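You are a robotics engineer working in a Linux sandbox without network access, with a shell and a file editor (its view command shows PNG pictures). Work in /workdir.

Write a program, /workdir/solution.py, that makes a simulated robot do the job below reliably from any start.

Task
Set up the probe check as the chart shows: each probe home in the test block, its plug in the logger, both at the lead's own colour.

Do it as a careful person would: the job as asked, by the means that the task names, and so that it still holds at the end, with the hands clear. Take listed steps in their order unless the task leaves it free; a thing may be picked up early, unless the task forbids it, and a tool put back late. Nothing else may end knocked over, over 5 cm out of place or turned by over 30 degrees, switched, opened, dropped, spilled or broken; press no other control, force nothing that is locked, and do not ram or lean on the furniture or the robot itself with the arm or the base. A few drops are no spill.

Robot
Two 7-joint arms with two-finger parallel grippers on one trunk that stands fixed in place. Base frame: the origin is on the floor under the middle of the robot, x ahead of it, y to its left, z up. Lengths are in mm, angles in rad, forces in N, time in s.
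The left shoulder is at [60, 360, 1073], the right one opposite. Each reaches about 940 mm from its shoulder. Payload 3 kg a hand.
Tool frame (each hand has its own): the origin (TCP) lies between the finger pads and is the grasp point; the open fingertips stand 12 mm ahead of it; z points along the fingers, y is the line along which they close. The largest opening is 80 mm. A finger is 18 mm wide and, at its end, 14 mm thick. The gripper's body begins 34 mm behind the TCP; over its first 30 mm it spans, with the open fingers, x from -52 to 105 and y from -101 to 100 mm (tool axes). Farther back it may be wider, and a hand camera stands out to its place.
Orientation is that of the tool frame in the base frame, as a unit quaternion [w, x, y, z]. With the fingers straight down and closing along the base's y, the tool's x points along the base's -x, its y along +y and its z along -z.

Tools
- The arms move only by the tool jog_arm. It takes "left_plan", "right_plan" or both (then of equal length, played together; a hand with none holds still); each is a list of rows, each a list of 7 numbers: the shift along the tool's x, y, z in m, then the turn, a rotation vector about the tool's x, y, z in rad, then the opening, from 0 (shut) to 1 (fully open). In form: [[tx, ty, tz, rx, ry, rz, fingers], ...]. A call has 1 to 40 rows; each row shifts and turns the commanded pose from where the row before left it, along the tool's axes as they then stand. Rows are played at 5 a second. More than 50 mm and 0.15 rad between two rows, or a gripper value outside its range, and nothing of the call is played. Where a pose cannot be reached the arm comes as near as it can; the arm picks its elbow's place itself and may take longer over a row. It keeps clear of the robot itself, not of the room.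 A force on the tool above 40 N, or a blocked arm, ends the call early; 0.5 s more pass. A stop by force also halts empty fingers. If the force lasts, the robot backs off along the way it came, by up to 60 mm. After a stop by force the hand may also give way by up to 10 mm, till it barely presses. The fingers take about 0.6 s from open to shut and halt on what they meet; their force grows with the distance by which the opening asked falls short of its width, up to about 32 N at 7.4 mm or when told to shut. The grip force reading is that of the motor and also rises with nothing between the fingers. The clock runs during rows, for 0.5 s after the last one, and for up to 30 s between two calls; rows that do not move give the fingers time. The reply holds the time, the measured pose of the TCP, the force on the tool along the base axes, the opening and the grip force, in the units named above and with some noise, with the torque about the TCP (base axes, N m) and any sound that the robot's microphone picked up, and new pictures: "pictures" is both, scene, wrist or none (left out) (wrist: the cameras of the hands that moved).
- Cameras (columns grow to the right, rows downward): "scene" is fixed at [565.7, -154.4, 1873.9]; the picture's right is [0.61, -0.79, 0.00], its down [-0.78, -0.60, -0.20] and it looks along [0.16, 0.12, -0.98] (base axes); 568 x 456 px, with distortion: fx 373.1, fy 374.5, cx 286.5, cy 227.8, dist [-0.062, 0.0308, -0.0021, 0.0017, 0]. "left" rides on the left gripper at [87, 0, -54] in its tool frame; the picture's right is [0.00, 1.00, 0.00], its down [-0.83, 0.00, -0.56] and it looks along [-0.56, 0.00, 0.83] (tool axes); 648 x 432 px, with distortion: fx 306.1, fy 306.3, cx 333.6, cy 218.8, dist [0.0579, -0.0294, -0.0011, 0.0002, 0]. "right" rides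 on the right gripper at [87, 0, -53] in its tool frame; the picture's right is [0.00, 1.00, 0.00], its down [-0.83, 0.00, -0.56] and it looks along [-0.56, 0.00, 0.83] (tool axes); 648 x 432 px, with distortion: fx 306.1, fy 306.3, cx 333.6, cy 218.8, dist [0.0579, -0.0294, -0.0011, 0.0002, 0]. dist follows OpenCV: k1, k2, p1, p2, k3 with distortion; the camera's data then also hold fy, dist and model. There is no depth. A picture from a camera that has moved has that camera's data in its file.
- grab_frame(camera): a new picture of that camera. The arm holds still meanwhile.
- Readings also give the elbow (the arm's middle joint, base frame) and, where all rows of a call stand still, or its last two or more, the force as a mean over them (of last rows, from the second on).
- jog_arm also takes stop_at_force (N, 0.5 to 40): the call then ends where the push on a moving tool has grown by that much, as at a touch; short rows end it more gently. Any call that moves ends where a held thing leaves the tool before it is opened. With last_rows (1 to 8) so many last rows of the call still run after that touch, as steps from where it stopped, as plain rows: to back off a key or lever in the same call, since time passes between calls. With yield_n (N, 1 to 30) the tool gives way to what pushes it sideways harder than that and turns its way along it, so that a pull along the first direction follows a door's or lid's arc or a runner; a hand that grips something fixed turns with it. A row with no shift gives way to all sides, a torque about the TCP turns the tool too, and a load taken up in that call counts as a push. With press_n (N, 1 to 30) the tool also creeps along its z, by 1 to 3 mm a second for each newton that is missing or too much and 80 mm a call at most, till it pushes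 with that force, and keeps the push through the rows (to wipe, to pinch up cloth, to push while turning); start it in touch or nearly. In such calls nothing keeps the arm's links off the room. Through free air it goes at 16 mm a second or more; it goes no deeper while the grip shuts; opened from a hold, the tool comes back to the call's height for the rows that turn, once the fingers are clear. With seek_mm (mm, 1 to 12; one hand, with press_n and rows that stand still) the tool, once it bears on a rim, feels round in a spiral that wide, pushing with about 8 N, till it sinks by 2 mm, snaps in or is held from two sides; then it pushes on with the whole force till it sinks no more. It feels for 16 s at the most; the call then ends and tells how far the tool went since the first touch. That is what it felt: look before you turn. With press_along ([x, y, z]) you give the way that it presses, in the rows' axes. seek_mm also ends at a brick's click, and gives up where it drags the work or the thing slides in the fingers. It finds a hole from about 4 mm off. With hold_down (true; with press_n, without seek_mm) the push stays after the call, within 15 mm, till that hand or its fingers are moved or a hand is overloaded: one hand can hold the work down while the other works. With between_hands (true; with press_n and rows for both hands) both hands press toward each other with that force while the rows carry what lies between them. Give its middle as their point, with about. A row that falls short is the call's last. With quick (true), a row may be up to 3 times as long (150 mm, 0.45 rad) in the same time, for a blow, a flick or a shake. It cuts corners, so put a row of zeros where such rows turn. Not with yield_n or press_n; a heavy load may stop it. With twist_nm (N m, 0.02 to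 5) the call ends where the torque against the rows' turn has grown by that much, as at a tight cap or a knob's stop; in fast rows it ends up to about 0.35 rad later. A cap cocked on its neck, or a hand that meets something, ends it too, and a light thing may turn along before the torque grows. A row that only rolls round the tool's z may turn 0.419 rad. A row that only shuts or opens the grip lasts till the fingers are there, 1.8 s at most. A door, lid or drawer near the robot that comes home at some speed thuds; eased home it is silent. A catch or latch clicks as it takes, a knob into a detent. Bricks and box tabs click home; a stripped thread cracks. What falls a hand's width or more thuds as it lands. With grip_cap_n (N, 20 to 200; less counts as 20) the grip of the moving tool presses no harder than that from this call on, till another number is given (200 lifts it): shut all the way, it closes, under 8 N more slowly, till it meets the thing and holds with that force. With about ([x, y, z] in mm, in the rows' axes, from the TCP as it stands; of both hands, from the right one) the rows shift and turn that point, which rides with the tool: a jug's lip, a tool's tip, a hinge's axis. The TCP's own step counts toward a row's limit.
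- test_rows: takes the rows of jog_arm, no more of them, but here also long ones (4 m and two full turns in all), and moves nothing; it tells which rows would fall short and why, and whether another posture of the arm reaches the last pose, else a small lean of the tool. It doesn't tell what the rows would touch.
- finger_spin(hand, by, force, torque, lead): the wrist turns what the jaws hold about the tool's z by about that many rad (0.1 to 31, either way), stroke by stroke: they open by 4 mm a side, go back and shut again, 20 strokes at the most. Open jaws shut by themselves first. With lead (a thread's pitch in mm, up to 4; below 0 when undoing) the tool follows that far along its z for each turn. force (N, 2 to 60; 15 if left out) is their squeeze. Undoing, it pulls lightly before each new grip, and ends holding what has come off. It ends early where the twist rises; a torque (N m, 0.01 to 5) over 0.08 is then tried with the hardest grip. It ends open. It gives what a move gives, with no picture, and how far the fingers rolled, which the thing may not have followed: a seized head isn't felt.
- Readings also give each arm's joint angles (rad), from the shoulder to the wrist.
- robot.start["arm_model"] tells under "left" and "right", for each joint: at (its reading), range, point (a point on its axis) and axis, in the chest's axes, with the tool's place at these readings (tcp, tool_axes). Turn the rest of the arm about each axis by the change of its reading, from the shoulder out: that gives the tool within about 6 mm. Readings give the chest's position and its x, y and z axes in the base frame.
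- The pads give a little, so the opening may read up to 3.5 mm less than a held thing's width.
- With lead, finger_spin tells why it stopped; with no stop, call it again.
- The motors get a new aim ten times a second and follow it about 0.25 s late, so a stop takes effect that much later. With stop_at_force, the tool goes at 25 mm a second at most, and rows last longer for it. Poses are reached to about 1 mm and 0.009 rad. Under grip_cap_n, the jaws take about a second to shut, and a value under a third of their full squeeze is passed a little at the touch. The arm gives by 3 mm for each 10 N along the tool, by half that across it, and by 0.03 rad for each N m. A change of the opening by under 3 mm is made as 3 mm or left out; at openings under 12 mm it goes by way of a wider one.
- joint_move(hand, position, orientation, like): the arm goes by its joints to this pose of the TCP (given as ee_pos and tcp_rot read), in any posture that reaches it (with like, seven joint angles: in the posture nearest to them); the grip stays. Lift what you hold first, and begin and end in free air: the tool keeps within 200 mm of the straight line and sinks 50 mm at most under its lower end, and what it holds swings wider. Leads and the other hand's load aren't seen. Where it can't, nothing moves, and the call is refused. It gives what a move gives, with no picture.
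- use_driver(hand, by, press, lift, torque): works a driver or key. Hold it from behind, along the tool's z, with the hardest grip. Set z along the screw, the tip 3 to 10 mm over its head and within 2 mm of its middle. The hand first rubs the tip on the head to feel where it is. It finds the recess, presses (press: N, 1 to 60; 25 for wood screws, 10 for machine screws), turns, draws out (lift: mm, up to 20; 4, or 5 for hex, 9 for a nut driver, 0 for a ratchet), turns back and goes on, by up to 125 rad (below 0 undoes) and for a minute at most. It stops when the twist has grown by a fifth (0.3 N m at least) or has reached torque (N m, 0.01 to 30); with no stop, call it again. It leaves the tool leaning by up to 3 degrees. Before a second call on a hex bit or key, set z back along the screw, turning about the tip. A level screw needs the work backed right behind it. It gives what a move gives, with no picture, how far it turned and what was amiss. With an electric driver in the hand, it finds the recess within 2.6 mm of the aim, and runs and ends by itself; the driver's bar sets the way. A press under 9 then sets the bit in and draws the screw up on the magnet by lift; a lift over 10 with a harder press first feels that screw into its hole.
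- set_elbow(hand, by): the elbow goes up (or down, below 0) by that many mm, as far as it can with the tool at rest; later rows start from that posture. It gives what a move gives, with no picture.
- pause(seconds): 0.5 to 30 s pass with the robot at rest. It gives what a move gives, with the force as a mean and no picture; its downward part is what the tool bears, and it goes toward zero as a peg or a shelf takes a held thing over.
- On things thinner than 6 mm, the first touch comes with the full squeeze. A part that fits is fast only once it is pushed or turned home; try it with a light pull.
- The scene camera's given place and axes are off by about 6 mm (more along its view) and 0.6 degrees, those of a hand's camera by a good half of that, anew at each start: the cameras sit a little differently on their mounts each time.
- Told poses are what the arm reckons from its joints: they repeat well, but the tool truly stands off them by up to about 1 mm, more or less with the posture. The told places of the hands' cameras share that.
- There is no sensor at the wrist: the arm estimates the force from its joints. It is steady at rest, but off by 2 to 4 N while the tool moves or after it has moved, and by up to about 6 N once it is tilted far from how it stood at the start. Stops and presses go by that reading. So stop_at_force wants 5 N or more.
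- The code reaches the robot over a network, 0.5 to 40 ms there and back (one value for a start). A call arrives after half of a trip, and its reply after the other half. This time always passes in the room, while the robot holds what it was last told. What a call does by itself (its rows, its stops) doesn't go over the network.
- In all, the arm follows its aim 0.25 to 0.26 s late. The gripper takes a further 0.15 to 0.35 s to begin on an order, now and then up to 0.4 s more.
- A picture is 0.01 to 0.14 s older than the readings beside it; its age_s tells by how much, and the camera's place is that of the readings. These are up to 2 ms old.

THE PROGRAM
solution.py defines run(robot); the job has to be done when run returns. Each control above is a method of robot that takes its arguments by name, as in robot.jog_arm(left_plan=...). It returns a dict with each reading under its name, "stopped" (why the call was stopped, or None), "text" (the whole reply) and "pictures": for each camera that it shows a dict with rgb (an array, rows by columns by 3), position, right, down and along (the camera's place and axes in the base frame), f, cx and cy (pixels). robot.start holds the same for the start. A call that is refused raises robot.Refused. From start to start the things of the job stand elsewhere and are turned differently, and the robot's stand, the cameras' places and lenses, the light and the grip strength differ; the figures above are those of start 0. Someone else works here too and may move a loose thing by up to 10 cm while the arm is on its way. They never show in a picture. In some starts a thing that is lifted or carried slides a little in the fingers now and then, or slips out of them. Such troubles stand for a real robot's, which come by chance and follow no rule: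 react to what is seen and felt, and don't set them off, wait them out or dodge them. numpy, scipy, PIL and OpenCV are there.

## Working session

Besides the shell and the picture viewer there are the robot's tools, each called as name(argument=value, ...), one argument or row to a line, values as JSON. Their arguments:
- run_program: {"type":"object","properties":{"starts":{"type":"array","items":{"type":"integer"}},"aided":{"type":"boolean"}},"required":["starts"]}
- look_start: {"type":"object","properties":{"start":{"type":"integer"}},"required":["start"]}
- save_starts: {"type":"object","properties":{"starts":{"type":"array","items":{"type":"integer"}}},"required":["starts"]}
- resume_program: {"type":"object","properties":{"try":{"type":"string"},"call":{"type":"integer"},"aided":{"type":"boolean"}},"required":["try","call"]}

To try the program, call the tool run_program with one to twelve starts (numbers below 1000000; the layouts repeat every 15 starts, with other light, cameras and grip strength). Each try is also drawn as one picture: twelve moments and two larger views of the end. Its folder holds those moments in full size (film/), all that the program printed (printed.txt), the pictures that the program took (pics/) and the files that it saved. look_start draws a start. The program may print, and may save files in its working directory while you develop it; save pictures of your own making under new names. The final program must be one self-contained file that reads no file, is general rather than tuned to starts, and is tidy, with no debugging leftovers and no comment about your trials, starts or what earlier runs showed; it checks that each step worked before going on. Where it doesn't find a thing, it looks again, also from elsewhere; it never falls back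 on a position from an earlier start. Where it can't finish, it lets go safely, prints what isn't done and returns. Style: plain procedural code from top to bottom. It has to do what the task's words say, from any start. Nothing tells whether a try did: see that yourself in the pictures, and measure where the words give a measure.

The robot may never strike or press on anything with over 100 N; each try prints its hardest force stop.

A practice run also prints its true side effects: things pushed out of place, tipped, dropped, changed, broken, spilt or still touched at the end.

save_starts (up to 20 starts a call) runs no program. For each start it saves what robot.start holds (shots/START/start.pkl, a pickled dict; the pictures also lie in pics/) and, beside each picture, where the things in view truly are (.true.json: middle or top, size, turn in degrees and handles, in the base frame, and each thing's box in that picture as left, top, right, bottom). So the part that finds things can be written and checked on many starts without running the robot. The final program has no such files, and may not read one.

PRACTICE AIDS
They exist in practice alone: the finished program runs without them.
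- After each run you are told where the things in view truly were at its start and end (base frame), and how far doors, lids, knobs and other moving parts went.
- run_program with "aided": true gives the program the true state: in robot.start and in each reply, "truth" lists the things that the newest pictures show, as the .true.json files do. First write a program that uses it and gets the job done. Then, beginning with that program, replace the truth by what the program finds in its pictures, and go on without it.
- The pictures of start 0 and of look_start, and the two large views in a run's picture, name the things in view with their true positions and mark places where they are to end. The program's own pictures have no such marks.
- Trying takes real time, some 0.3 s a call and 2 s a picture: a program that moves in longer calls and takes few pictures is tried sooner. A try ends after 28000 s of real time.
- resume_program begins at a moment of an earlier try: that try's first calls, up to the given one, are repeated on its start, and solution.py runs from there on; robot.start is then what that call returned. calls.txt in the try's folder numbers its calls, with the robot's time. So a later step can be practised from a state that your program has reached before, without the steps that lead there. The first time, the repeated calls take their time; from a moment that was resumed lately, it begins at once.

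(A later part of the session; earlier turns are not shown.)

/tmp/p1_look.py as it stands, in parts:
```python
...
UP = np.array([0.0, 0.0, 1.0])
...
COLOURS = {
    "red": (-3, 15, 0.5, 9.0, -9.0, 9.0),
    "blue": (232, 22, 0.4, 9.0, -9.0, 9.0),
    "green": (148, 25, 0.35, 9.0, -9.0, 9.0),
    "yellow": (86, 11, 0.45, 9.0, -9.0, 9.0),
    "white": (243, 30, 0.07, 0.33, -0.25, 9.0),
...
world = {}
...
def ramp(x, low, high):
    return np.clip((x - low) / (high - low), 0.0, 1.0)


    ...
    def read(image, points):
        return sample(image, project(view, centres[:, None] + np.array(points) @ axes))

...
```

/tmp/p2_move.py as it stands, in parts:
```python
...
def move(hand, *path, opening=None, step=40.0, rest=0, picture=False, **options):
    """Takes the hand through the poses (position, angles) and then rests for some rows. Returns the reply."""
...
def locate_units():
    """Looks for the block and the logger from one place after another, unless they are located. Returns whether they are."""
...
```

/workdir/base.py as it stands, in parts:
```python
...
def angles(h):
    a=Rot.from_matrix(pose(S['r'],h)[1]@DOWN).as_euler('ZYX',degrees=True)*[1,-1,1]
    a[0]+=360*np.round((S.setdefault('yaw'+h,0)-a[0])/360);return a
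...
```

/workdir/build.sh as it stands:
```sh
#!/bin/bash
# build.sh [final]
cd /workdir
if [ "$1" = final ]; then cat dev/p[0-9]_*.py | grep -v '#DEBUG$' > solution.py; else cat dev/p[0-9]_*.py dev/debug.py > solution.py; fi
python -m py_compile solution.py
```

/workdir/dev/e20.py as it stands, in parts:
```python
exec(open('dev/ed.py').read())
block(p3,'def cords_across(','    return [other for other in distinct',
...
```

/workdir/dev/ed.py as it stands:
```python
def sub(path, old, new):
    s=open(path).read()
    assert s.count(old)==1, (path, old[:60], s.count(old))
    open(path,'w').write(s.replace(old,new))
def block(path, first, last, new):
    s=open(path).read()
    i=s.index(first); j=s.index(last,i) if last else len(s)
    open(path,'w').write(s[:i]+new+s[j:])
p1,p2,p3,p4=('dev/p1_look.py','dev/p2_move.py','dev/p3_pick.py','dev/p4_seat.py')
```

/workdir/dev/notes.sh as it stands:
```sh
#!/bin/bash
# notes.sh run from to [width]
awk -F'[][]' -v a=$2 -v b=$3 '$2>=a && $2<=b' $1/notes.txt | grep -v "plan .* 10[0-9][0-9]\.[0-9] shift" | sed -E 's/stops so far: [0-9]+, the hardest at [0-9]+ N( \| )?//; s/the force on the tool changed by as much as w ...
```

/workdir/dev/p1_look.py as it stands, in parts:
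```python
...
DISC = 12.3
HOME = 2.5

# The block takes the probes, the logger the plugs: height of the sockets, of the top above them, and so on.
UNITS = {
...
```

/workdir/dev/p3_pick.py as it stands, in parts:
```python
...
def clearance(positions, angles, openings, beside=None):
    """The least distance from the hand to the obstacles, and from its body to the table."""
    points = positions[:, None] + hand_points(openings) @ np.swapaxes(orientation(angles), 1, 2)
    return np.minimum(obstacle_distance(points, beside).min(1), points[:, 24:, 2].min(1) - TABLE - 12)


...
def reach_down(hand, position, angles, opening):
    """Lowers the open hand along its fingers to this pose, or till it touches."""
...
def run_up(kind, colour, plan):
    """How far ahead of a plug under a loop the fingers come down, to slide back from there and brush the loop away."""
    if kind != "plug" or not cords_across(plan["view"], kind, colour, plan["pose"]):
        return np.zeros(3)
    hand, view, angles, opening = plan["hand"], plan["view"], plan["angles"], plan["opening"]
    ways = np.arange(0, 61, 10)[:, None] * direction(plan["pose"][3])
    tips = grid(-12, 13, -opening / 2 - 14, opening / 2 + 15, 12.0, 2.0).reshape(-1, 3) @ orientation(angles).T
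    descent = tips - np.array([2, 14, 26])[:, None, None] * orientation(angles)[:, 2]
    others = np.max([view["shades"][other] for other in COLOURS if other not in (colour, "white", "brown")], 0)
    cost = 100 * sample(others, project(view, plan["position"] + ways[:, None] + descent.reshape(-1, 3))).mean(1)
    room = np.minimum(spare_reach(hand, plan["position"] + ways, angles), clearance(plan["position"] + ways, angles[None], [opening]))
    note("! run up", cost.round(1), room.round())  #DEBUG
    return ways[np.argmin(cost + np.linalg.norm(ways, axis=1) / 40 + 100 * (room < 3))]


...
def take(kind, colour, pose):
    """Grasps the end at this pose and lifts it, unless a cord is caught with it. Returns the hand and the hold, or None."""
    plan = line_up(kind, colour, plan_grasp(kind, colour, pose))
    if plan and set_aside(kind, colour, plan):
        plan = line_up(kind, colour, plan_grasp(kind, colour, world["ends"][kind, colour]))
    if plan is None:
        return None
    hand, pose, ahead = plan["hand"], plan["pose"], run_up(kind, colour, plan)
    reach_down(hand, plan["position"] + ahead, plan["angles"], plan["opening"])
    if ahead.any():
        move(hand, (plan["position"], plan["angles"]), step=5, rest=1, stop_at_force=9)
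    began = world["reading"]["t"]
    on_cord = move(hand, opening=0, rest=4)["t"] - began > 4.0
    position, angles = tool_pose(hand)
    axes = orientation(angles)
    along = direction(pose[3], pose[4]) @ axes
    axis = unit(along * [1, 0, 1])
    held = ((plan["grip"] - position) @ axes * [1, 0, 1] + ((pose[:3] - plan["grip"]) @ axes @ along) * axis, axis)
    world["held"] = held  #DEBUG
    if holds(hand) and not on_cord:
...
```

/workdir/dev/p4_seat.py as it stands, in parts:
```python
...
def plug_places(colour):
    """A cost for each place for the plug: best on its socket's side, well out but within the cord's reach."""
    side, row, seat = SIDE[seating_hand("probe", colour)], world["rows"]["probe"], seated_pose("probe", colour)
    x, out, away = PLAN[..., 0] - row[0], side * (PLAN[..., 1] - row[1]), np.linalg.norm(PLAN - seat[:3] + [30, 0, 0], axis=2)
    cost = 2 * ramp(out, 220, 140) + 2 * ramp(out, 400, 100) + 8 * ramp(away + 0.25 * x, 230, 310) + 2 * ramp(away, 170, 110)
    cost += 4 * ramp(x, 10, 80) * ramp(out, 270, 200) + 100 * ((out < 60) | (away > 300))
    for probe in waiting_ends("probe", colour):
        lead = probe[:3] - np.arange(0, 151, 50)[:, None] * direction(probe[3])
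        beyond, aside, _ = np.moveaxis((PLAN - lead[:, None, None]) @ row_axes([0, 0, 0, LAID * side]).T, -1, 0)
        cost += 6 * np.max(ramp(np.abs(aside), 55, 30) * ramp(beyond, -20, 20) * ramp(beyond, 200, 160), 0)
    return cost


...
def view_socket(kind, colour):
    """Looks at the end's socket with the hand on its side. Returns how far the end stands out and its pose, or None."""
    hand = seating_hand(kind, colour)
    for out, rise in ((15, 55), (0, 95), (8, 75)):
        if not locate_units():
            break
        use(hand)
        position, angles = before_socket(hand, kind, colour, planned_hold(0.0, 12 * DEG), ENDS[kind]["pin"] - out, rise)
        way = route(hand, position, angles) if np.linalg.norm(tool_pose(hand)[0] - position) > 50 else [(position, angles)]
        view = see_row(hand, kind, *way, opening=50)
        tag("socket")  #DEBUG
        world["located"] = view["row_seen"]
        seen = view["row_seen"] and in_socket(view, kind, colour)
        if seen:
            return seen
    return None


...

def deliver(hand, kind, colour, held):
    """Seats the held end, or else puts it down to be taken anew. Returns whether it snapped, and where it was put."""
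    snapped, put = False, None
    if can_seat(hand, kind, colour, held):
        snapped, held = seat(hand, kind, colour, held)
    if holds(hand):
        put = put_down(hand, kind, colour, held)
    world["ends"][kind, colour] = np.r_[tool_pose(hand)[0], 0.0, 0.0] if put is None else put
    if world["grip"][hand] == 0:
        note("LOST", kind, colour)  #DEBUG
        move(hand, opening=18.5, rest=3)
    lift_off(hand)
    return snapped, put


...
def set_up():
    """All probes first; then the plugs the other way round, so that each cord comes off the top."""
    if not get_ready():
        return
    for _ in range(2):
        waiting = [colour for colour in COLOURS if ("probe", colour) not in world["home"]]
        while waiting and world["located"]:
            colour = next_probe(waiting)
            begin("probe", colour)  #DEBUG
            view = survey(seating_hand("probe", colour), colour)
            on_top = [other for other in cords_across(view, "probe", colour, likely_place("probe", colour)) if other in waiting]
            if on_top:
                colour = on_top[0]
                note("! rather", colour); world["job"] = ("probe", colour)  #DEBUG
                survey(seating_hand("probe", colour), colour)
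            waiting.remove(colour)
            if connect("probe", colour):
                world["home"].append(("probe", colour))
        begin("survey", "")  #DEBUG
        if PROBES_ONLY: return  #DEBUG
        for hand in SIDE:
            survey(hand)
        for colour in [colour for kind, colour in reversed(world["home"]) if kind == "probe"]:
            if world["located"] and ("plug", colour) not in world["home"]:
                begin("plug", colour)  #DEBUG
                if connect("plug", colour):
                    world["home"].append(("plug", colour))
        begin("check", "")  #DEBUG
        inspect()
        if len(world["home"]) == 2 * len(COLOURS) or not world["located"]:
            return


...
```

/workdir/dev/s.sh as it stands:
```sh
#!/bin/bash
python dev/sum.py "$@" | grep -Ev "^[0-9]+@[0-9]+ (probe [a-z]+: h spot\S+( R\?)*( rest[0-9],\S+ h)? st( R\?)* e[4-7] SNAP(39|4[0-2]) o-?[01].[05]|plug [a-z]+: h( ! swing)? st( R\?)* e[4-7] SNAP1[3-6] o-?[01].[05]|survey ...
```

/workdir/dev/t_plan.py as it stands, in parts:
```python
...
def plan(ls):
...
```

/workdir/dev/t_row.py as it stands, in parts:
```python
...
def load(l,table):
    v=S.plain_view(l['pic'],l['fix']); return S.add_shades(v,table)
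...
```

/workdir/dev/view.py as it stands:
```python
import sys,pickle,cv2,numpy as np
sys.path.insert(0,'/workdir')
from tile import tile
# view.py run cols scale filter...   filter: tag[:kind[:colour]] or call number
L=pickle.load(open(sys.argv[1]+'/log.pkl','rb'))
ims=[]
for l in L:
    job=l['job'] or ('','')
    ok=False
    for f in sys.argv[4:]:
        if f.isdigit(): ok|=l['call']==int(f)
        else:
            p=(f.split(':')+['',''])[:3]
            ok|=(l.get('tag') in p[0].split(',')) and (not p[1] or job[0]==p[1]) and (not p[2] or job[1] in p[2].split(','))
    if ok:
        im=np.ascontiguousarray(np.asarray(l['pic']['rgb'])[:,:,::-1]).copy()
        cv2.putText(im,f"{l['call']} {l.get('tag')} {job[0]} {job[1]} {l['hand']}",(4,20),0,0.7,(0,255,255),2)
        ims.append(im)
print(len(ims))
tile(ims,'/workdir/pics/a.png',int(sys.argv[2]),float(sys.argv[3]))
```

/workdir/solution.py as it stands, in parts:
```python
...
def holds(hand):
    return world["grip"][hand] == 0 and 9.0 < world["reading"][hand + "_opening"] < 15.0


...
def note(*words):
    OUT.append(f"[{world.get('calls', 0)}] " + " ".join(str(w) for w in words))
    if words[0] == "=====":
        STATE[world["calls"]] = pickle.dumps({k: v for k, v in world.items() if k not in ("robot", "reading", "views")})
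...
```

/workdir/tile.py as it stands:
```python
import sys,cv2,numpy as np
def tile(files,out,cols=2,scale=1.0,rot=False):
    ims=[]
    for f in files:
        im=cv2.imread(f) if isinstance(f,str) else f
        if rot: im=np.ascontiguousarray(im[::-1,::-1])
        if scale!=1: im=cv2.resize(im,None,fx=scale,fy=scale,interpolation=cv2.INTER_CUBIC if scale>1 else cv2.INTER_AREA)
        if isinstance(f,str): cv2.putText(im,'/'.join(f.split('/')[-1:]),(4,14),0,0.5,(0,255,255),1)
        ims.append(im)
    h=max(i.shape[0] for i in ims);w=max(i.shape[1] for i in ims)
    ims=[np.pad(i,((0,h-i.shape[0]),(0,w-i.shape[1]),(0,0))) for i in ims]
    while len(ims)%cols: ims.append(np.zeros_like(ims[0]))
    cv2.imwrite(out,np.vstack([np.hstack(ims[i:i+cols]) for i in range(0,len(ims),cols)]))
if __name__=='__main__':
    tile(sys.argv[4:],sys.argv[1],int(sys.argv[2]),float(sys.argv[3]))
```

View /workdir/pics/a.png

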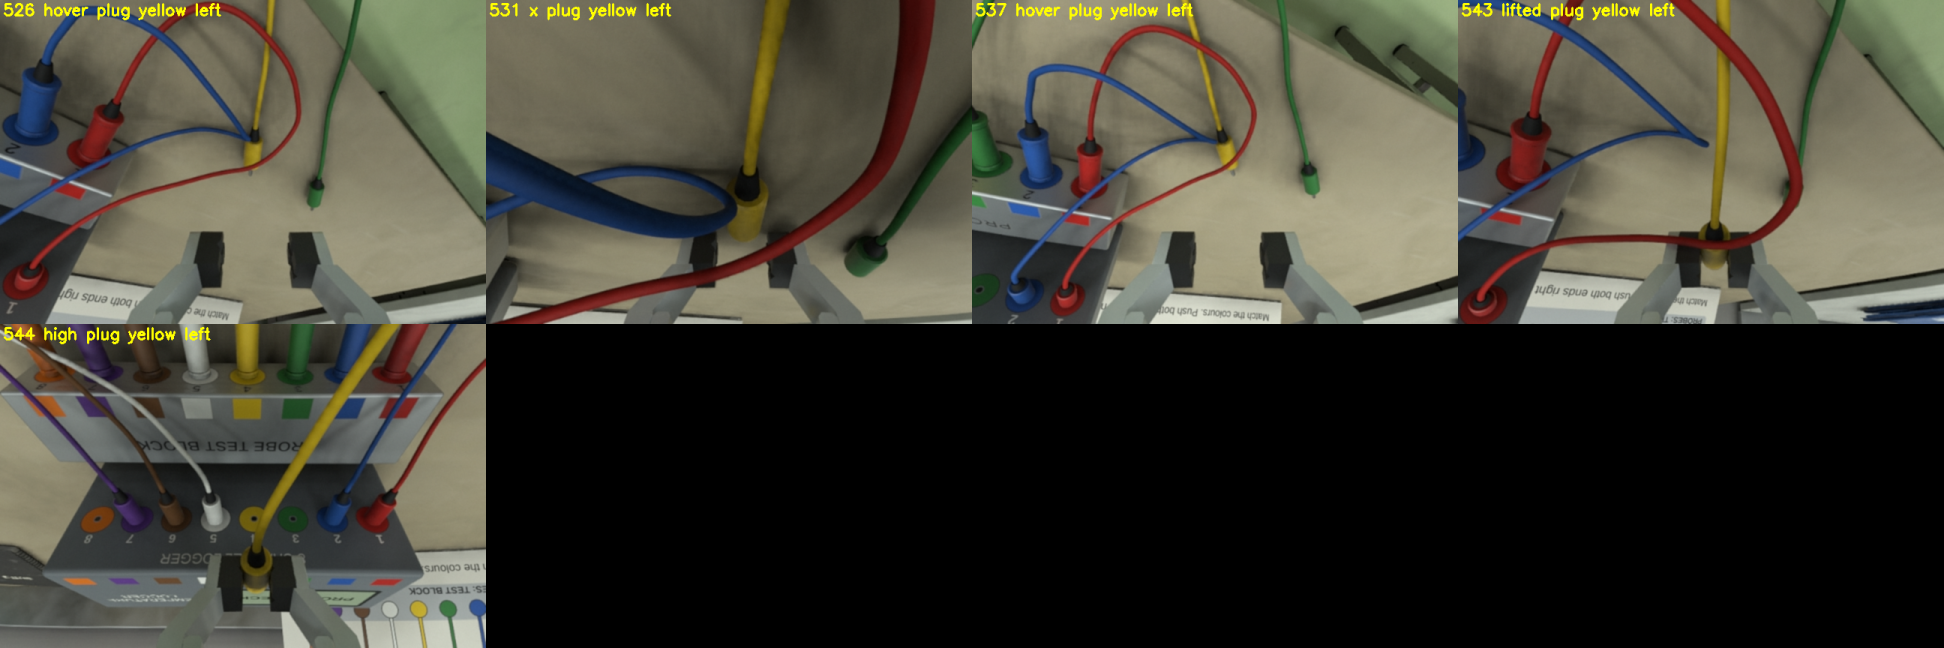

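```bash
cd /workdir && cat > dev/e21.py <<'E'
exec(open('dev/ed.py').read())
sub(p3,'''    reach_down(hand, plan["position"] + ahead, plan["angles"], plan["opening"])
    if ahead.any():
        move(hand, (plan["position"], plan["angles"]), step=5, rest=1, stop_at_force=9)
''','''    reach_down(hand, plan["position"] + ahead + 2 * UP * ahead.any(), plan["angles"], plan["opening"])
    if ahead.any():
        move(hand, (plan["position"] + 2 * UP, plan["angles"]), (plan["position"], plan["angles"]), step=5, rest=1, stop_at_force=9)
''')
sub(p3,'''clearance(plan["position"] + ways, angles[None], [opening]))''','''clearance(plan["position"] + ways + 2 * UP, angles[None], [opening]))''')
sub(p4,'''    cost = 2 * ramp(out, 220, 140) + 2 * ramp(out, 400, 100) + 8 * ramp(away + 0.25 * x, 230, 310) + 2 * ramp(away, 170, 110)
    cost += 4 * ramp(x, 10, 80) * ramp(out, 270, 200) + 100 * ((out < 60) | (away > 300))
''','''    cost = 3 * ramp(out, 260, 150) + 2 * ramp(out, 400, 100) + 8 * ramp(away + 0.25 * x, 255, 325) + 2 * ramp(away, 170, 110)
    cost += 4 * ramp(x, 10, 80) * ramp(out, 270, 200) + 100 * ((out < 60) | (away > 310))
''')
sub(p4,'''A cost for each place for the plug: best on its socket's side, well out but within the cord's reach.''','''A cost for each place for the plug: best on its socket's side, out past the cords' loops but within its cord's reach.''')
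sub(p1,'''HOME = 2.5
''','''HOME = 2.5
PATIENCE = 5000.0
''')
sub(p4,'''def deliver(''','''def can_go_on():
    return world["located"] and world["reading"]["t"] < PATIENCE


def deliver(''')
sub(p4,'''        if not locate_units():
            return False
        at_socket''','''        if not (locate_units() and can_go_on()):
            return False
        at_socket''')
sub(p4,'''while waiting and world["located"]:''','''while waiting and can_go_on():''')
sub(p4,'''if world["located"] and ("plug", colour) not in world["home"]:''','''if can_go_on() and ("plug", colour) not in world["home"]:''')
sub(p4,'''== 2 * len(COLOURS) or not world["located"]:''','''== 2 * len(COLOURS) or not can_go_on():''')
E
python dev/e21.py; ./build.sh; grep -c LOST runs/024*/notes.txt runs/026*/notes.txt | grep -v ":0"; grep -h LOST runs/024*/notes.txt runs/026*/notes.txt | head -20
python - <<'E'
import re,glob,numpy as np
for run in sorted(glob.glob('/workdir/runs/026*')):
    prev=None;out=[]
    for l in open(run+'/notes.txt'):
        if '=====' in l or ' hover ' in l: prev=None
        if '=====' in l: job=l.split()[2][:2]+l.split()[3][:3] if len(l.split())>4 else ''
        m=re.match(r'\[(\d+)\] hold \[ *(\S+) +(\S+) +([^\s\]]+) *\] yaw (\S+) pitch (\S+) share (\S+)',l)
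        if m and float(m.group(7))>0.6:
            v=np.array([float(m.group(i)) for i in (2,3,4,5,6)])
            if prev is not None and (np.abs(v-prev)[:3].max()>2.0 or abs(v[4]-prev[4])>6): out.append(f"{m.group(1)}{job}{(v-prev)[[0,2,4]].round().astype(int).tolist()}")
            prev=v
    print(run[-7:],' '.join(out))
E
```

```text
start76 390plwhi[2, -1, 1]
start77 
start78 
start79 
start80 
start81 
start83 468plred[2, 0, -1]
start84 
start86 
start87 106prgre[-1, 2, -7]
start89 
start90 857plgre[-1, 4, -22]
```

```bash
cd /workdir && cat > dev/exp2.py <<'E'

CAP = 2700
class Clumsy:
    def __init__(self, robot):
        self.robot, self.start, self.Refused, self.joint_move, self.count = robot, robot.start, robot.Refused, robot.joint_move, 0
        rng = np.random.default_rng(int(robot.start["pictures"]["scene"]["rgb"].sum()))
        self.drops = [int(rng.integers(a, b)) for a, b in ((0, 35), (35, 75), (78, 100))]
    def jog_arm(self, **o):
        hand = "left" if "left_plan" in o else "right"
        rows = o[hand + "_plan"]
        if holds(hand) and rows[0][6] == 0 and sum(np.linalg.norm(r[:3]) for r in rows) > 0.04:
            self.count += 1
            if self.count in self.drops:
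                o[hand + "_plan"] = rows[:max(1, len(rows) // 2)] + [[0.0] * 6 + [0.4]] * 4 + [[0.0] * 7] * 6
                reading = dict(self.robot.jog_arm(**o), stopped="dropped")
                note("! DROP", reading[hand + "_ee_pos"])
                return reading
        return self.robot.jog_arm(**o)
_run2 = run
def run(robot):
    _run2(Clumsy(robot))
E
./build.sh && cat dev/exp2.py >> solution.py; python - <<'E'
import pickle
s=pickle.load(open('/workdir/shots/0/start.pkl','rb')); print(s['pictures']['scene']['rgb'].sum())
E
```

```text
97722376
```

run_program(
  starts=[90,80,81,78,87,84],
  aided=true,
)

```text
start 90: the program ran to its end; ended at 1843 s after 681 calls; force stops 0; side effects: none; picture: runs/029_start90/film.png
truly, at the start (base frame, mm): red lead middle [753.0, 319.0, 743.0]; red probe middle [718.0, 191.0, 747.0], turned -7.0 degrees; red plug middle [759.0, 206.0, 746.0], turned -7.0 degrees; blue lead middle [903.0, -279.0, 743.0]; blue probe middle [884.0, -147.0, 747.0], turned -180.0 degrees; blue plug middle [922.0, -167.0, 746.0], turned 0.0 degrees; green lead middle [545.0, 278.0, 743.0]; green probe middle [570.0, 146.0, 747.0], turned -160.0 degrees; green plug middle [603.0, 180.0, 746.0], turned 20.0 degrees; yellow lead middle [681.0, -386.0, 743.0]; yellow probe middle [644.0, -258.0, 747.0], turned -170.0 degrees; yellow plug middle [685.0, -273.0, 746.0], turned -176.0 degrees; white lead middle [848.0, 341.0, 743.0]; white probe middle [881.0, 211.0, 747.0], turned -157.0 degrees; white plug middle [911.0, 247.0, 746.0], turned 23.0 degrees; brown lead middle [738.0, -379.0, 743.0]
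truly, at the end (base frame, mm): red lead middle [603.0, 140.0, 767.0]; red probe middle [654.0, 98.0, 762.0], turned 93.0 degrees; red plug middle [736.0, 106.0, 820.0], turned 97.0 degrees; blue lead middle [614.0, 114.0, 768.0]; blue probe middle [655.0, 66.0, 762.0], turned 92.0 degrees; blue plug middle [738.0, 74.0, 820.0], turned 92.0 degrees; green lead middle [609.0, 80.0, 772.0]; green probe middle [656.0, 34.0, 762.0], turned -90.0 degrees; green plug middle [739.0, 42.0, 820.0], turned 92.0 degrees; yellow lead middle [610.0, 55.0, 780.0]; yellow probe middle [656.0, 2.0, 762.0], turned 92.0 degrees; yellow plug middle [741.0, 10.0, 820.0], turned 93.0 degrees; white lead middle [629.0, -88.0, 778.0]; white probe middle [658.0, -30.0, 762.0], turned 92.0 degrees; white plug middle [740.0, -22.0, 820.0], turned 90.0 degrees; brown lead middle [615.0, -108.0, 773.0]
All probes and plugs are home.

start 80: the program ran to its end; ended at 1587 s after 617 calls; force stops 0; side effects: none; picture: runs/029_start80/film.png
truly, at the start (base frame, mm): red lead middle [742.0, 376.0, 743.0]; red probe middle [723.0, 244.0, 747.0], turned 0.0 degrees; red plug middle [762.0, 264.0, 746.0], turned 0.0 degrees; blue lead middle [890.0, -357.0, 743.0]; blue probe middle [890.0, -223.0, 747.0], turned 172.0 degrees; blue plug middle [925.0, -249.0, 746.0], turned -8.0 degrees; green lead middle [558.0, 340.0, 743.0]; green probe middle [547.0, 206.0, 747.0], turned -176.0 degrees; green plug middle [587.0, 230.0, 746.0], turned 4.0 degrees; yellow lead middle [669.0, -358.0, 743.0]; yellow probe middle [650.0, -226.0, 747.0], turned -180.0 degrees; yellow plug middle [688.0, -246.0, 746.0], turned 0.0 degrees; white lead middle [827.0, 351.0,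 743.0]; white probe middle [819.0, 218.0, 747.0], turned -174.0 degrees; white plug middle [859.0, 242.0, 746.0], turned 6.0 degrees; brown lead middle [730.0, -377.0, 743.0]
truly, at the end (base frame, mm): red lead middle [612.0, 153.0, 767.0]; red probe middle [657.0, 105.0, 762.0], turned 92.0 degrees; red plug middle [751.0, 122.0, 820.0], turned 105.0 degrees; blue lead middle [627.0, 137.0, 766.0]; blue probe middle [658.0, 73.0, 762.0], turned 92.0 degrees; blue plug middle [747.0, 90.0, 820.0], turned 87.0 degrees; green lead middle [610.0, 92.0, 770.0]; green probe middle [659.0, 41.0, 762.0], turned -89.0 degrees; green plug middle [746.0, 58.0, 820.0], turned -51.0 degrees; yellow lead middle [612.0, 67.0, 775.0]; yellow probe middle [660.0, 9.0, 762.0], turned 92.0 degrees; yellow plug middle [744.0, 26.0, 820.0], turned 86.0 degrees; white lead middle [627.0, -71.0, 780.0]; white probe middle [661.0, -23.0, 762.0], turned 91.0 degrees; white plug middle [742.0, -6.0, 820.0], turned 84.0 degrees; brown lead middle [615.0, -93.0, 774.0]
All probes and plugs are home.

start 81: the program ran to its end; ended at 1801 s after 690 calls; force stops 0; side effects: none; picture: runs/029_start81/film.png
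truly, at the start (base frame, mm): red lead middle [738.0, 326.0, 743.0]; red probe middle [722.0, 194.0, 747.0], turned 0.0 degrees; red plug middle [760.0, 215.0, 746.0], turned -180.0 degrees; blue lead middle [809.0, -398.0, 743.0]; blue probe middle [818.0, -265.0, 747.0], turned 169.0 degrees; blue plug middle [853.0, -294.0, 746.0], turned 167.0 degrees; green lead middle [593.0, 251.0, 743.0]; green probe middle [564.0, 121.0, 747.0], turned 177.0 degrees; green plug middle [607.0, 139.0, 746.0], turned -3.0 degrees; yellow lead middle [652.0, -420.0, 743.0]; yellow probe middle [650.0, -287.0, 747.0], turned 173.0 degrees; yellow plug middle [686.0, -312.0, 746.0], turned -7.0 degrees; white lead middle [800.0, 344.0, 743.0]; white probe middle [807.0, 210.0, 747.0], turned -166.0 degrees; white plug middle [843.0, 240.0, 746.0], turned 14.0 degrees; brown lead middle [761.0, -402.0, 743.0]
truly, at the end (base frame, mm): red lead middle [641.0, 111.0, 772.0]; red probe middle [683.0, 49.0, 762.0], turned -91.0 degrees; red plug middle [754.0, 61.0, 820.0], turned 92.0 degrees; blue lead middle [641.0, 77.0, 767.0]; blue probe middle [683.0, 17.0, 762.0], turned 89.0 degrees; blue plug middle [753.0, 29.0, 820.0], turned 91.0 degrees; green lead middle [622.0, 32.0, 775.0]; green probe middle [683.0, -15.0, 762.0], turned -91.0 degrees; green plug middle [754.0, -3.0, 820.0], turned -89.0 degrees; yellow lead middle [635.0, 15.0, 782.0]; yellow probe middle [682.0, -47.0, 762.0], turned 90.0 degrees; yellow plug middle [755.0, -35.0, 820.0], turned 93.0 degrees; white lead middle [631.0, -121.0, 775.0]; white probe middle [682.0, -79.0, 762.0], turned 89.0 degrees; white plug middle [755.0, -67.0, 820.0], turned 88.0 degrees; brown lead middle [630.0, -152.0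, 771.0]
All probes and plugs are home.

start 78: the program ran to its end; ended at 1678 s after 643 calls; force stops 0; side effects: none; picture: runs/029_start78/film.png
truly, at the start (base frame, mm): red lead middle [753.0, 487.0, 743.0]; red probe middle [720.0, 357.0, 747.0], turned -6.0 degrees; red plug middle [761.0, 373.0, 746.0], turned -6.0 degrees; blue lead middle [902.0, -289.0, 743.0]; blue probe middle [840.0, -171.0, 747.0], turned -160.0 degrees; blue plug middle [883.0, -178.0, 746.0], turned 19.0 degrees; green lead middle [564.0, 408.0, 743.0]; green probe middle [560.0, 275.0, 747.0], turned -172.0 degrees; green plug middle [599.0, 300.0, 746.0], turned 7.0 degrees; yellow lead middle [608.0, -260.0, 743.0]; yellow probe middle [650.0, -133.0, 747.0], turned 154.0 degrees; yellow plug middle [676.0, -168.0, 746.0], turned -26.0 degrees; white lead middle [872.0, 484.0, 743.0]; white probe middle [813.0, 365.0, 747.0], turned 160.0 degrees; white plug middle [860.0, 369.0, 746.0], turned -20.0 degrees; brown lead middle [760.0, -302.0, 743.0]
truly, at the end (base frame, mm): red lead middle [644.0, 262.0, 760.0]; red probe middle [666.0, 202.0, 762.0], turned -91.0 degrees; red plug middle [760.0, 219.0, 820.0], turned 88.0 degrees; blue lead middle [636.0, 234.0, 766.0]; blue probe middle [664.0, 170.0, 762.0], turned 88.0 degrees; blue plug middle [758.0, 187.0, 820.0], turned 87.0 degrees; green lead middle [621.0, 191.0, 770.0]; green probe middle [664.0, 138.0, 762.0], turned -93.0 degrees; green plug middle [757.0, 155.0, 820.0], turned 84.0 degrees; yellow lead middle [628.0, 168.0, 771.0]; yellow probe middle [664.0, 106.0, 762.0], turned -42.0 degrees; yellow plug middle [755.0, 123.0, 820.0], turned -97.0 degrees; white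 lead middle [641.0, 24.0, 780.0]; white probe middle [663.0, 74.0, 762.0], turned 88.0 degrees; white plug middle [754.0, 91.0, 820.0], turned 87.0 degrees; brown lead middle [620.0, 6.0, 776.0]
All probes and plugs are home.

start 87: the program ran to its end; ended at 1662 s after 635 calls; force stops 1, the hardest at 40 N; side effects: none; picture: runs/029_start87/film.png
truly, at the start (base frame, mm): red lead middle [706.0, 295.0, 743.0]; red probe middle [729.0, 163.0, 747.0], turned 16.0 degrees; red plug middle [759.0, 195.0, 746.0], turned 18.0 degrees; blue lead middle [829.0, -405.0, 743.0]; blue probe middle [888.0, -286.0, 747.0], turned 147.0 degrees; blue plug middle [908.0, -324.0, 746.0], turned -35.0 degrees; green lead middle [552.0, 360.0, 743.0]; green probe middle [585.0, 231.0, 747.0], turned -157.0 degrees; green plug middle [615.0, 266.0, 746.0], turned 23.0 degrees; yellow lead middle [640.0, -409.0, 743.0]; yellow probe middle [653.0, -276.0, 747.0], turned 166.0 degrees; yellow plug middle [686.0, -305.0, 746.0], turned -14.0 degrees; white lead middle [832.0, 328.0, 743.0]; white probe middle [844.0, 195.0, 747.0], turned -166.0 degrees; white plug middle [880.0, 225.0, 746.0], turned 14.0 degrees; brown lead middle [750.0, -460.0, 743.0]
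truly, at the end (base frame, mm): red lead middle [613.0, 104.0, 787.0]; red probe middle [655.0, 55.0, 762.0], turned -90.0 degrees; red plug middle [753.0, 62.0, 820.0], turned -95.0 degrees; blue lead middle [690.0, -10.0, 805.0]; blue probe middle [655.0, 23.0, 762.0], turned 92.0 degrees; blue plug middle [753.0, 30.0, 820.0], turned 92.0 degrees; green lead middle [614.0, 40.0, 787.0]; green probe middle [655.0, -9.0, 762.0], turned -88.0 degrees; green plug middle [753.0, -2.0, 820.0], turned 89.0 degrees; yellow lead middle [627.0, 17.0, 773.0]; yellow probe middle [657.0, -41.0, 762.0], turned 92.0 degrees; yellow plug middle [754.0, -34.0, 820.0], turned 90.0 degrees; white lead middle [629.0, -125.0, 778.0]; white probe middle [658.0, -73.0, 762.0], turned 91.0 degrees; white plug middle [753.0, -66.0, 820.0], turned 89.0 degrees; brown lead middle [620.0, -149.0, 772.0]
All probes and plugs are home.

start 84: the program ran to its end; ended at 1678 s after 631 calls; force stops 1, the hardest at 40 N; side effects: none; picture: runs/029_start84/film.png
truly, at the start (base frame, mm): red lead middle [753.0, 358.0, 743.0]; red probe middle [727.0, 227.0, 747.0], turned -2.0 degrees; red plug middle [765.0, 245.0, 746.0], turned -178.0 degrees; blue lead middle [901.0, -375.0, 743.0]; blue probe middle [859.0, -248.0, 747.0], turned -170.0 degrees; blue plug middle [900.0, -262.0, 746.0], turned 10.0 degrees; green lead middle [571.0, 303.0, 743.0]; green probe middle [553.0, 171.0, 747.0], turned -179.0 degrees; green plug middle [595.0, 192.0, 746.0], turned 1.0 degrees; yellow lead middle [673.0, -354.0, 743.0]; yellow probe middle [650.0, -223.0, 747.0], turned -178.0 degrees; yellow plug middle [689.0, -242.0, 746.0], turned 2.0 degrees; white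 lead middle [780.0, 359.0, 745.0]; white probe middle [837.0, 229.0, 747.0], turned 27.0 degrees; white plug middle [847.0, 284.0, 746.0], turned 21.0 degrees; brown lead middle [746.0, -368.0, 743.0]
truly, at the end (base frame, mm): red lead middle [612.0, 170.0, 768.0]; red probe middle [652.0, 129.0, 762.0], turned 91.0 degrees; red plug middle [748.0, 124.0, 820.0], turned -96.0 degrees; blue lead middle [617.0, 135.0, 771.0]; blue probe middle [651.0, 97.0, 762.0], turned -91.0 degrees; blue plug middle [746.0, 93.0, 820.0], turned -90.0 degrees; green lead middle [614.0, 112.0, 773.0]; green probe middle [651.0, 65.0, 762.0], turned -92.0 degrees; green plug middle [745.0, 61.0, 820.0], turned -61.0 degrees; yellow lead middle [617.0, 89.0, 782.0]; yellow probe middle [650.0, 33.0, 762.0], turned 89.0 degrees; yellow plug middle [745.0, 29.0, 820.0], turned 89.0 degrees; white lead middle [622.0, -59.0, 779.0]; white probe middle [649.0, 1.0, 762.0], turned 88.0 degrees; white plug middle [744.0, -4.0, 820.0], turned 88.0 degrees; brown lead middle [610.0, -80.0, 772.0]
All probes and plugs are home.
```

```bash
cd /workdir && W=300 dev/s.sh runs/029* | cut -c1-320; grep -h "DROP" runs/029*/notes.txt | wc -l; python dev/t_plan.py 3 0.7 029_start90:mid 029_start80:mid 029_start81:mid 029_start78:mid 029_start87:mid 029_start84:mid
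```

```text
## runs/029_start78
56@167 probe orange: h spot[572,-190],3.2 st ! DROP [579.5, -19.9, 786.8] H? LOST76 h st e5 SNAP41 o-0.5
163@442 probe yellow: ! moved plug [ 3. -4. 0. -0.] h spot[652,352],1.2 st e6 SNAP41 o-1.0
201@540 probe red: h spot[604,472],0.2 ! DROP [659.6, 515.2, 1141.2] THUD211 LOST211 h spot[604,472],0.2 st e5 SNAP41 o-1.0
251@655 probe brown: ! moved plug [-4. 4. -0. 0.] h spot[646,-216],0.6 st e6 SNAP40 o-0.5
338@891 probe blue: ! moved plug [ 4. -4. 0. -0.] h spot[616,250],8.0 rest8,554,80 h st R? R? e6 SNAP39 o0.5
388@1038 survey : ! moved plug [-4. 3. -0. 0.]
393@1058 plug blue: h ! aside 40.0 [ 9. -11. 0. h st e5 SNAP16 o-1.0
454@1205 plug brown: h st e7 SNAP17 o-0.5
479@1264 plug red: h st ! DROP [717.5, 220.5, 844.4] H? LOST493 h rest0,614,470 h st e6 SNAP16 o-0.5
## runs/029_start80
143@388 probe purple: h spot[596,-266],1.0 rest2,572,-82 ! DROP [572.9, -81.5, 855.8] THUD159 h h st e5 SNAP40 o-1.0
196@530 probe red: h spot[598,376],0.2 ! DROP [657.1, 409.2, 1140.8] THUD207 LOST207 h spot[598,376],0.2 st e6 SNAP41 o-1.0
519@1327 plug yellow: h ! run up [12.6 11.9 10.7 9.2 6.5 3.7 1.4 st e5 SNAP15 o-0.5
572@1461 plug green: h ! DROP [585.1, 295.3, 801.4] H? ! refused False 0.0 h st e5 SNAP15 o-0.5
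## runs/029_start81
19@70 probe orange: h spot[578,-450],2.5 ! DROP [576.6, -316.2, 985.3] THUD30 LOST30 h spot[578,-450],2.5 st e6 ! catch 15 SNAP41 o-1.0
215@579 probe red: h spot[642,314],0.2 ! DROP [597.4, 49.4, 834.9] H? LOST228 h st e6 SNAP41 o-1.0
433@1142 plug white: h ! aside 129.0 [13. 13. 0. h st e5 SNAP16 o0.0
518@1336 plug yellow: h ! aside 80.0 [-1. 23. 0. h st e5 SNAP15 o0.0
577@1483 plug green: h st ! DROP [710.8, -4.5, 844.9] H? LOST592 h ! refused False 0.0 o-1.0? o-2.0? o9.0? h ! refused False 0.0 h spot[662,106],16.9 h st e5 SNAP15 o0.0
## runs/029_start84
56@162 probe orange: h spot[586,-364],0.3 st e5 F4084 SNAP40 o-1.0
96@257 probe purple: h spot[586,-262],1.2 rest3,566,-46 h ! DROP [560.8, -39.3, 801.4] H? ! refused False 0.0 h st e6 SNAP40 o-1.0
245@645 probe brown: h spot[678,-266],0.8 ! DROP [778.3, -252.0, 1025.7] THUD254 LOST254 h spot[678,-266],0.8 st e6 SNAP40 o-1.0
399@1075 plug blue: h ! aside 33.0 [14. -3. 0. h st e5 SNAP15 o-0.5
536@1410 plug purple: h ! DROP [595.0, -280.1, 801.2] H? ! refused False 0.0 h st e6 SNAP15 o-0.5
## runs/029_start87
55@172 probe purple: h spot[574,-396],2.4 reach63 st e6 SNAP41 o0.0
93@272 probe green: h spot[562,236],5.2 ! DROP [582.7, 0.7, 834.7] H? LOST107 h st e7 SNAP39 o0.5
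141@377 probe yellow: h spot[592,110],6.0 rest2,572,-28 h st e6 F40182 SNAP41 o-1.0
194@511 probe red: h ! aside 81.0 [ 1. 16. 0. h ! refused False 18.0 h spot[610,336],0.1 st e6 SNAP41 o-1.0
285@742 probe white: h spot[618,-248],3.6 rest2,566,-76 h ! DROP [566.5, -66.6, 800.8] H? ! refused False 0.0 h st e6 SNAP40 o-1.0
346@918 probe blue: h spot[650,218],0.9 rest10,590,26 h ! aside 83.0 [12. 11. 0. st e7 SNAP41 o-1.0
429@1142 plug white: h ! aside 141.0 [ 9. 13. 0. h st e5 SNAP16 o-0.5
514@1353 plug yellow: h ! run up [ 6.2 7.1 9.1 10.9 12.3 12.7 11.4 st e5 SNAP15 o-0.5
539@1414 plug green: h ! DROP [558.3, 240.2, 800.9] H? ! refused False 0.0 h st e5 SNAP15 o-1.0
575@1510 plug purple: h st e4 SNAP17 o-1.0
## runs/029_start90
92@256 probe yellow: h spot[592,198],3.3 rest3,566,-64 h st ! DROP [577.2, -0.1, 785.9] H? LOST123 h H? H? st H? e1 H? e1 e1 H? e2 H? H? H? e2 rest38,566,-10 h st e6 SNAP40 o0.5
333@890 probe blue: h spot[818,-374],2.0 h spot[654,214],3.0 rest5,566,-34 ! DROP [562.5, -20.0, 873.2] THUD361 h st e5 SNAP41 o-1.0
584@1573 plug yellow: h ! run up [9.8 9.4 6.5 3.4 0.9 0. 0.  st e5 SNAP15 o0.0
611@1641 plug green: h ! DROP [577.4, 135.5, 909.8] THUD618 H? LOST619 h st e5 SNAP15 o-1.0
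18
```

View /workdir/pics/a.png

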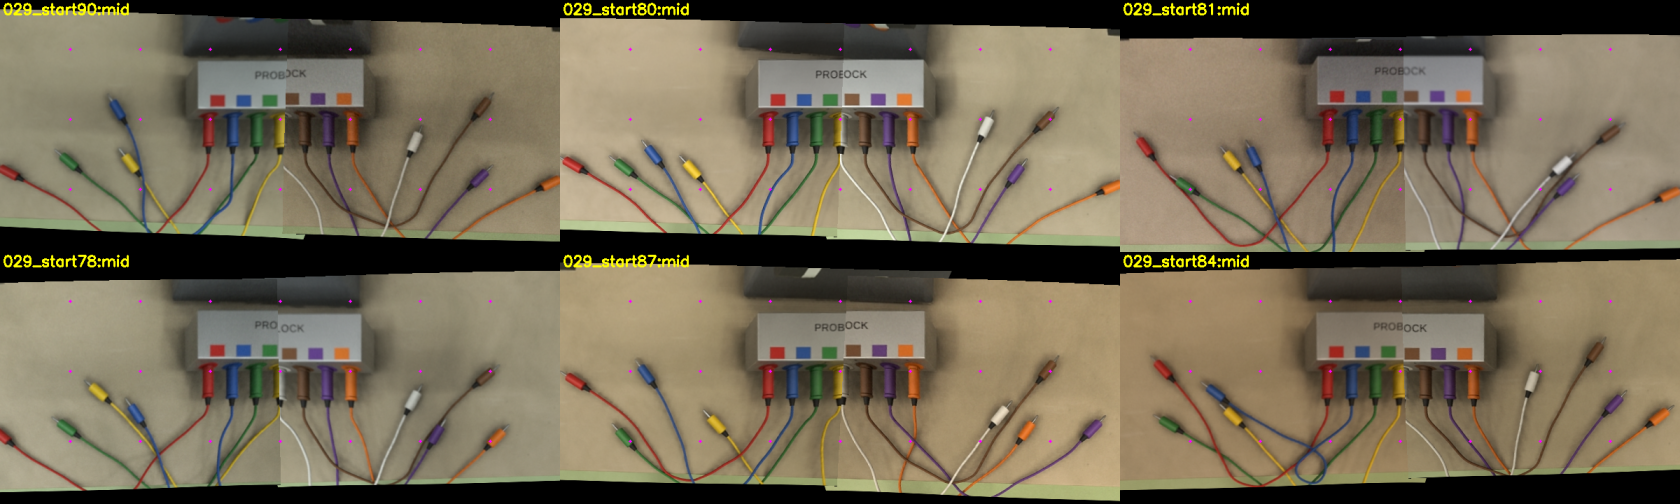

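```bash
cd /workdir && grep -h "calibrated" runs/029_start78/notes.txt runs/026_start78/notes.txt | cut -c1-200; dev/notes.sh runs/029_start90 123 136 170 | grep -v plan; grep -n "row None" -B2 -A1 runs/029_start78/notes.txt | cut -c1-170; python dev/view.py runs/029_start90 4 0.7 125 126 127 131 132 133 137 140 141
```

```text
[8] calibrated left [  1.91   3.1    8.57   0.07  -1.17  -0.23 669.11  89.39 762.35  -0.03 766.11 106.5  820.29  -0.05] 12 0.24
[17] calibrated right [  1.42  -0.96   4.49   0.59   0.11  -0.39 667.5   92.13 760.75  -0.03 764.46 109.14 818.79  -0.05] 12 0.28
[8] calibrated left [  1.48   3.23   8.93  -0.03  -1.14  -0.21 669.2   88.98 762.13  -0.03 766.15 106.1  820.03  -0.05] 12 0.24
[17] calibrated right [  1.23  -0.63   4.3    0.59   0.3   -0.54 667.55  91.51 761.1   -0.03 764.54 108.32 819.02  -0.05] 12 0.27
[123] r 355.4 [692.5 -198.7 874.9] [1.8 -0.2 42.2] err [-3.3 -0.1 -15.1] F [2.2, 0.5, -2.6] o 0.0 
[123] LOST probe yellow
[124] l 356.9 [577.9 -0.1 785.3] [2.2 10.3 0.] err F [0.9, -1.0, -0.3] o 18.0 
[125] l 358.2 [569.2 0.2 834.7] [2.3 10.3 0.] err [0.3 0.7 0.2] F [2.7, 0.6, -0.3] o 18.0 
[126] l 362.1 [390.4 449.3 1029.9] [-0.1 -0.1 -0.] err [0.4 -0.7 -0.1] F [0.8, -0.8, 0.3] o 18.0 
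[127] r 364.9 [588.4 -0.6 939.4] [-0.1 -10. -0.1] err [0.4 -0.5 -0.6] F [1.4, 0.5, -0.6] o 0.0 
[128] r 367.4 [587.8 0.1 940.7] [-0.1 -10. -0.1] err F [1.0, -0.2, -2.1] o 79.7 
[129] r 372.9 [389.8 -450.8 1027.1] [-0. 0.1 0.5] err [-0.2 -0.8 -2.9] F [0.5, 0.7, -1.9] o 79.7 
[130] r 374.3 [389.6 -450.9 1026.8] [0.1 0. 0.5] err F [0.3, 0.9, -0.6] o 79.7 
[130] ! posture -0.534 -0.157
[131] l 378.6 [578.9 3.8 838.6] [23. 12.2 0.1] err [1. 0.4 0.8] F [0.8, 0.1, -0.7] o 30.0 
[131] hover [603.01 11.42 747.3 0.12 0.]
[131] crowd 0.0 []
[132] l 381.1 [582.8 4.5 812.8] [21.9 11.7 -0.] err [-0.3 -0.8 -0.5] F [0.7, 0.7, 1.2] o 30.0 
[133] l 382.4 [590.7 9. 776.4] [22. 12.2 0.1] err [0.3 0.7 0.3] F [0.2, -0.3, -1.6] o 30.0 
[134] l 384.1 [594.8 9.4 755.5] [22. 12.2 0.2] err [0.2 -0.6 0.9] F [0.0, 1.2, 1.3] o 29.9 
[135] l 385.9 [594.3 10. 755.2] [22.2 12.1 -0.2] err F [1.0, 2.2, 1.9] o 12.6 
[136] l 388.0 [590.8 8.5 814.] [22. 12.1 -0.1] err [0.4 0. -0.8] F [1.0, 1.5, -1.2] o 12.8 
[136] hold [-4.64 -0.17 8.58] yaw 0.44 pitch 30.73 share 0.58
628-[368]     r 1004.1 [696.4  31.4 802.5] [-1.6  0.9 32.6] err  F [3.1, 0.1, 27.1]  o 0.0 
629-[369]     l 1007.0 [597.9 170.7 768.5] [-2.1  7.3  0. ] err [-0.5  0.  -0.1] F [-1.0, 0.9, -2.7] H[3.1, 0.0, 26.8] o 12.2 
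630:[369] row None
631-[369] hold [2.99 0.24 5.08] yaw 0.1 pitch 6.8 share 0.83
632-[369] offset [-16.    -0.39   0.99] 0.5
633-[370]     l 1011.1 [606.5 171.2 767. ] [-2.1  7.3  0. ] err [ 0.6  0.3 -0.5] F [-1.5, 0.8, -2.9] H[3.1, -0.1, 26.8] o 12.2 
634:[370] row None
635-[370] hold [2.99 0.25 4.74] yaw 0.06 pitch 6.26 share 0.77
3
```

View /workdir/pics/a.png

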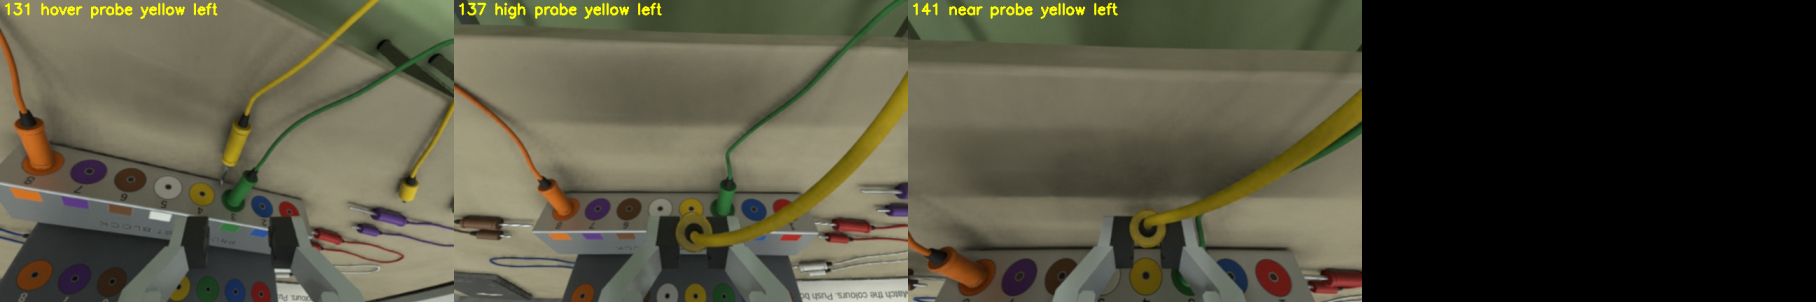

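```bash
cd /workdir && grep -n "def fit_held" -A48 dev/p1_look.py; python - <<'E'
import re,glob,numpy as np
S=[]
for run in sorted(glob.glob('/workdir/runs/02[469]*')):
    low=[]
    for l in open(run+'/notes.txt'):
        if '=====' in l: job=l.split()[2][:2]+l.split()[3][:3] if len(l.split())>4 else ''
        m=re.match(r'\[(\d+)\] hold .* pitch (\S+) share (\S+)',l)
        if m:
            s=float(m.group(3)); S.append(s)
            if 0.05<s<0.66: low.append(f"{m.group(1)}{job}:{s}@{float(m.group(2)):.0f}")
    if low: print(run[-11:],' '.join(low)[:330])
print(np.histogram(S,np.arange(0,1.11,0.1)))
E
```

```text
421:def fit_held(view, kind, guess):
422-    """The pose of an end between the fingers, found near the guess or farther off, and the share of its outline seen."""
423-    marks, half = end_outline(kind), ENDS[kind]["half"]
424-    rear = guess[:3] - half * direction(guess[3], guess[4])
425-    sight = unit(rear - view["position"])
426-    side = unit(np.cross(direction(guess[3], guess[4]), sight))
427-
428-    def poses(x):
429-        angles = guess[3:] + x[:, 3:]
430-        return np.c_[rear + x[:, :3] @ [side, np.cross(side, sight), sight] + half * direction(*angles.T), angles]
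431-
432-    def misfit(x):
433-        return np.sum((outline_pixels(view, marks, poses(x[None]))[0][0] - found) * across, 1) * clear
434-
435-    back, fits = marks[marks[:, 4] < 2], []
436-    trials = combinations([-0.7, 0, 0.7], np.arange(-12, 12.1, 0.4), np.arange(-9, 9.1, 3), [0], np.array([-22, -10, 0, 10]) * DEG)
437-    far = trials[np.argmax(outline_score(view, back, poses(trials), 2.0))]
438-    far, _ = climb(lambda x: outline_score(view, back, poses(x)), far, [0.3, 0.3, 2.0, 0, 0.1], 6)
439-    for start, tilts in ((np.zeros(5), np.arange(-2.4, 2.5, 0.3)), (far, np.arange(-8.1, 8.2, 0.3))):
440-        trials = start + combinations([-0.3, 0, 0.3], [-0.3, 0, 0.3], [0], np.arange(-2, 2.1, 0.5) * DEG, tilts * DEG)
441-        x = trials[np.argmax(outline_score(view, marks, poses(trials)))]
442-        for span in (2.2, 1.8):
443-            pixels, across = (v[0] for v in outline_pixels(view, marks, poses(x[None])))
444-            found, clear = find_edges(dict(soft=view["rgb"] / 10), pixels, across, span)
445-            x = solve(lambda x: 4 * misfit(x), np.zeros(5), [1, 5, 4, 0.03, 0.15], x, 2.0, 4)
446-        fits.append((poses(x[None])[0], np.mean(clear & (np.abs(misfit(x)) < 0.6))))
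447-    return fits[int(fits[1][1] > fits[0][1] + 0.05)]
448-
449-
450-def in_socket(view, kind, colour):
451-    """How far the end stands out from its home in the socket and its pose, or None if it is not seen there."""
452-    shape, marks = ENDS[kind], end_outline(kind)
453-    out, yaw, droop = combinations(np.arange(-2, shape["pin"] - 4, 0.5), np.linspace(-1, 1, 7), (0.7, 1.0)).T
454-    play = np.where(shape["pin"] - out < shape["free"], 0.75 / (shape["pin"] - out), 0.0)
455-    angles = np.stack([world["rows"][kind][3] + yaw * play, droop * play], 1)
456-    poses = np.c_[socket_place(kind, colour) - (shape["half"] + out)[:, None] * direction(*angles.T), angles]
457-    score = outline_score(view, marks[marks[:, 4] < 2], poses) + 0.3 * end_score(view, colour, kind, poses)
458-    best = score.argmax()
459-    note("in socket", colour, kind, out[best], (poses[best, 3:] - [world["rows"][kind][3], 0]) / DEG, poses[best, :3], score[best].round(2))  #DEBUG
460-    return (out[best], poses[best]) if score[best] > 0.55 else None
024_start61 181prpur:0.65@13
024_start62 174prpur:0.65@10 182prpur:0.55@5 187prpur:0.65@2
024_start66 36prora:0.63@3 279prwhi:0.63@11 308prwhi:0.65@12
024_start67 283prwhi:0.63@11
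024_start68 108pryel:0.37@41
024_start74 514plyel:0.5@6
024_start75 481prblu:0.62@11 659plyel:0.44@14
026_start81 299prwhi:0.65@11
026_start83 570plgre:0.65@16
026_start90 210prbro:0.65@12 974plora:0.37@16
029_start78 75prora:0.35@11 492plred:0.26@7
029_start80 527plyel:0.61@12 581plgre:0.24@6
029_start81 228prred:0.37@41 591plgre:0.46@41
029_start84 122prpur:0.28@40 544plpur:0.22@3
029_start87 107prgre:0.32@3 311prwhi:0.38@9 546plgre:0.2@8
029_start90 122pryel:0.34@11 136pryel:0.58@31 137pryel:0.6@30 143pryel:0.58@33 144pryel:0.62@33 147pryel:0.62@33 149pryel:0.65@34 150pryel:0.65@34 153pryel:0.57@33 155pryel:0.63@34 159pryel:0.62@34 161pryel:0.65@33 162pryel:0.6@33 165pryel:0.62@33 167pryel:0.55@33 168pryel:0.54@33 171pryel:0.48@33 566plpur:0.65@11 619plgre:0.17@7
(array([   0,    1,    5,    7,    3,    9,   60,  358, 1324,  798,   91]), array([0. , 0.1, 0.2, 0.3, 0.4, 0.5, 0.6, 0.7, 0.8, 0.9, 1. , 1.1]))
```

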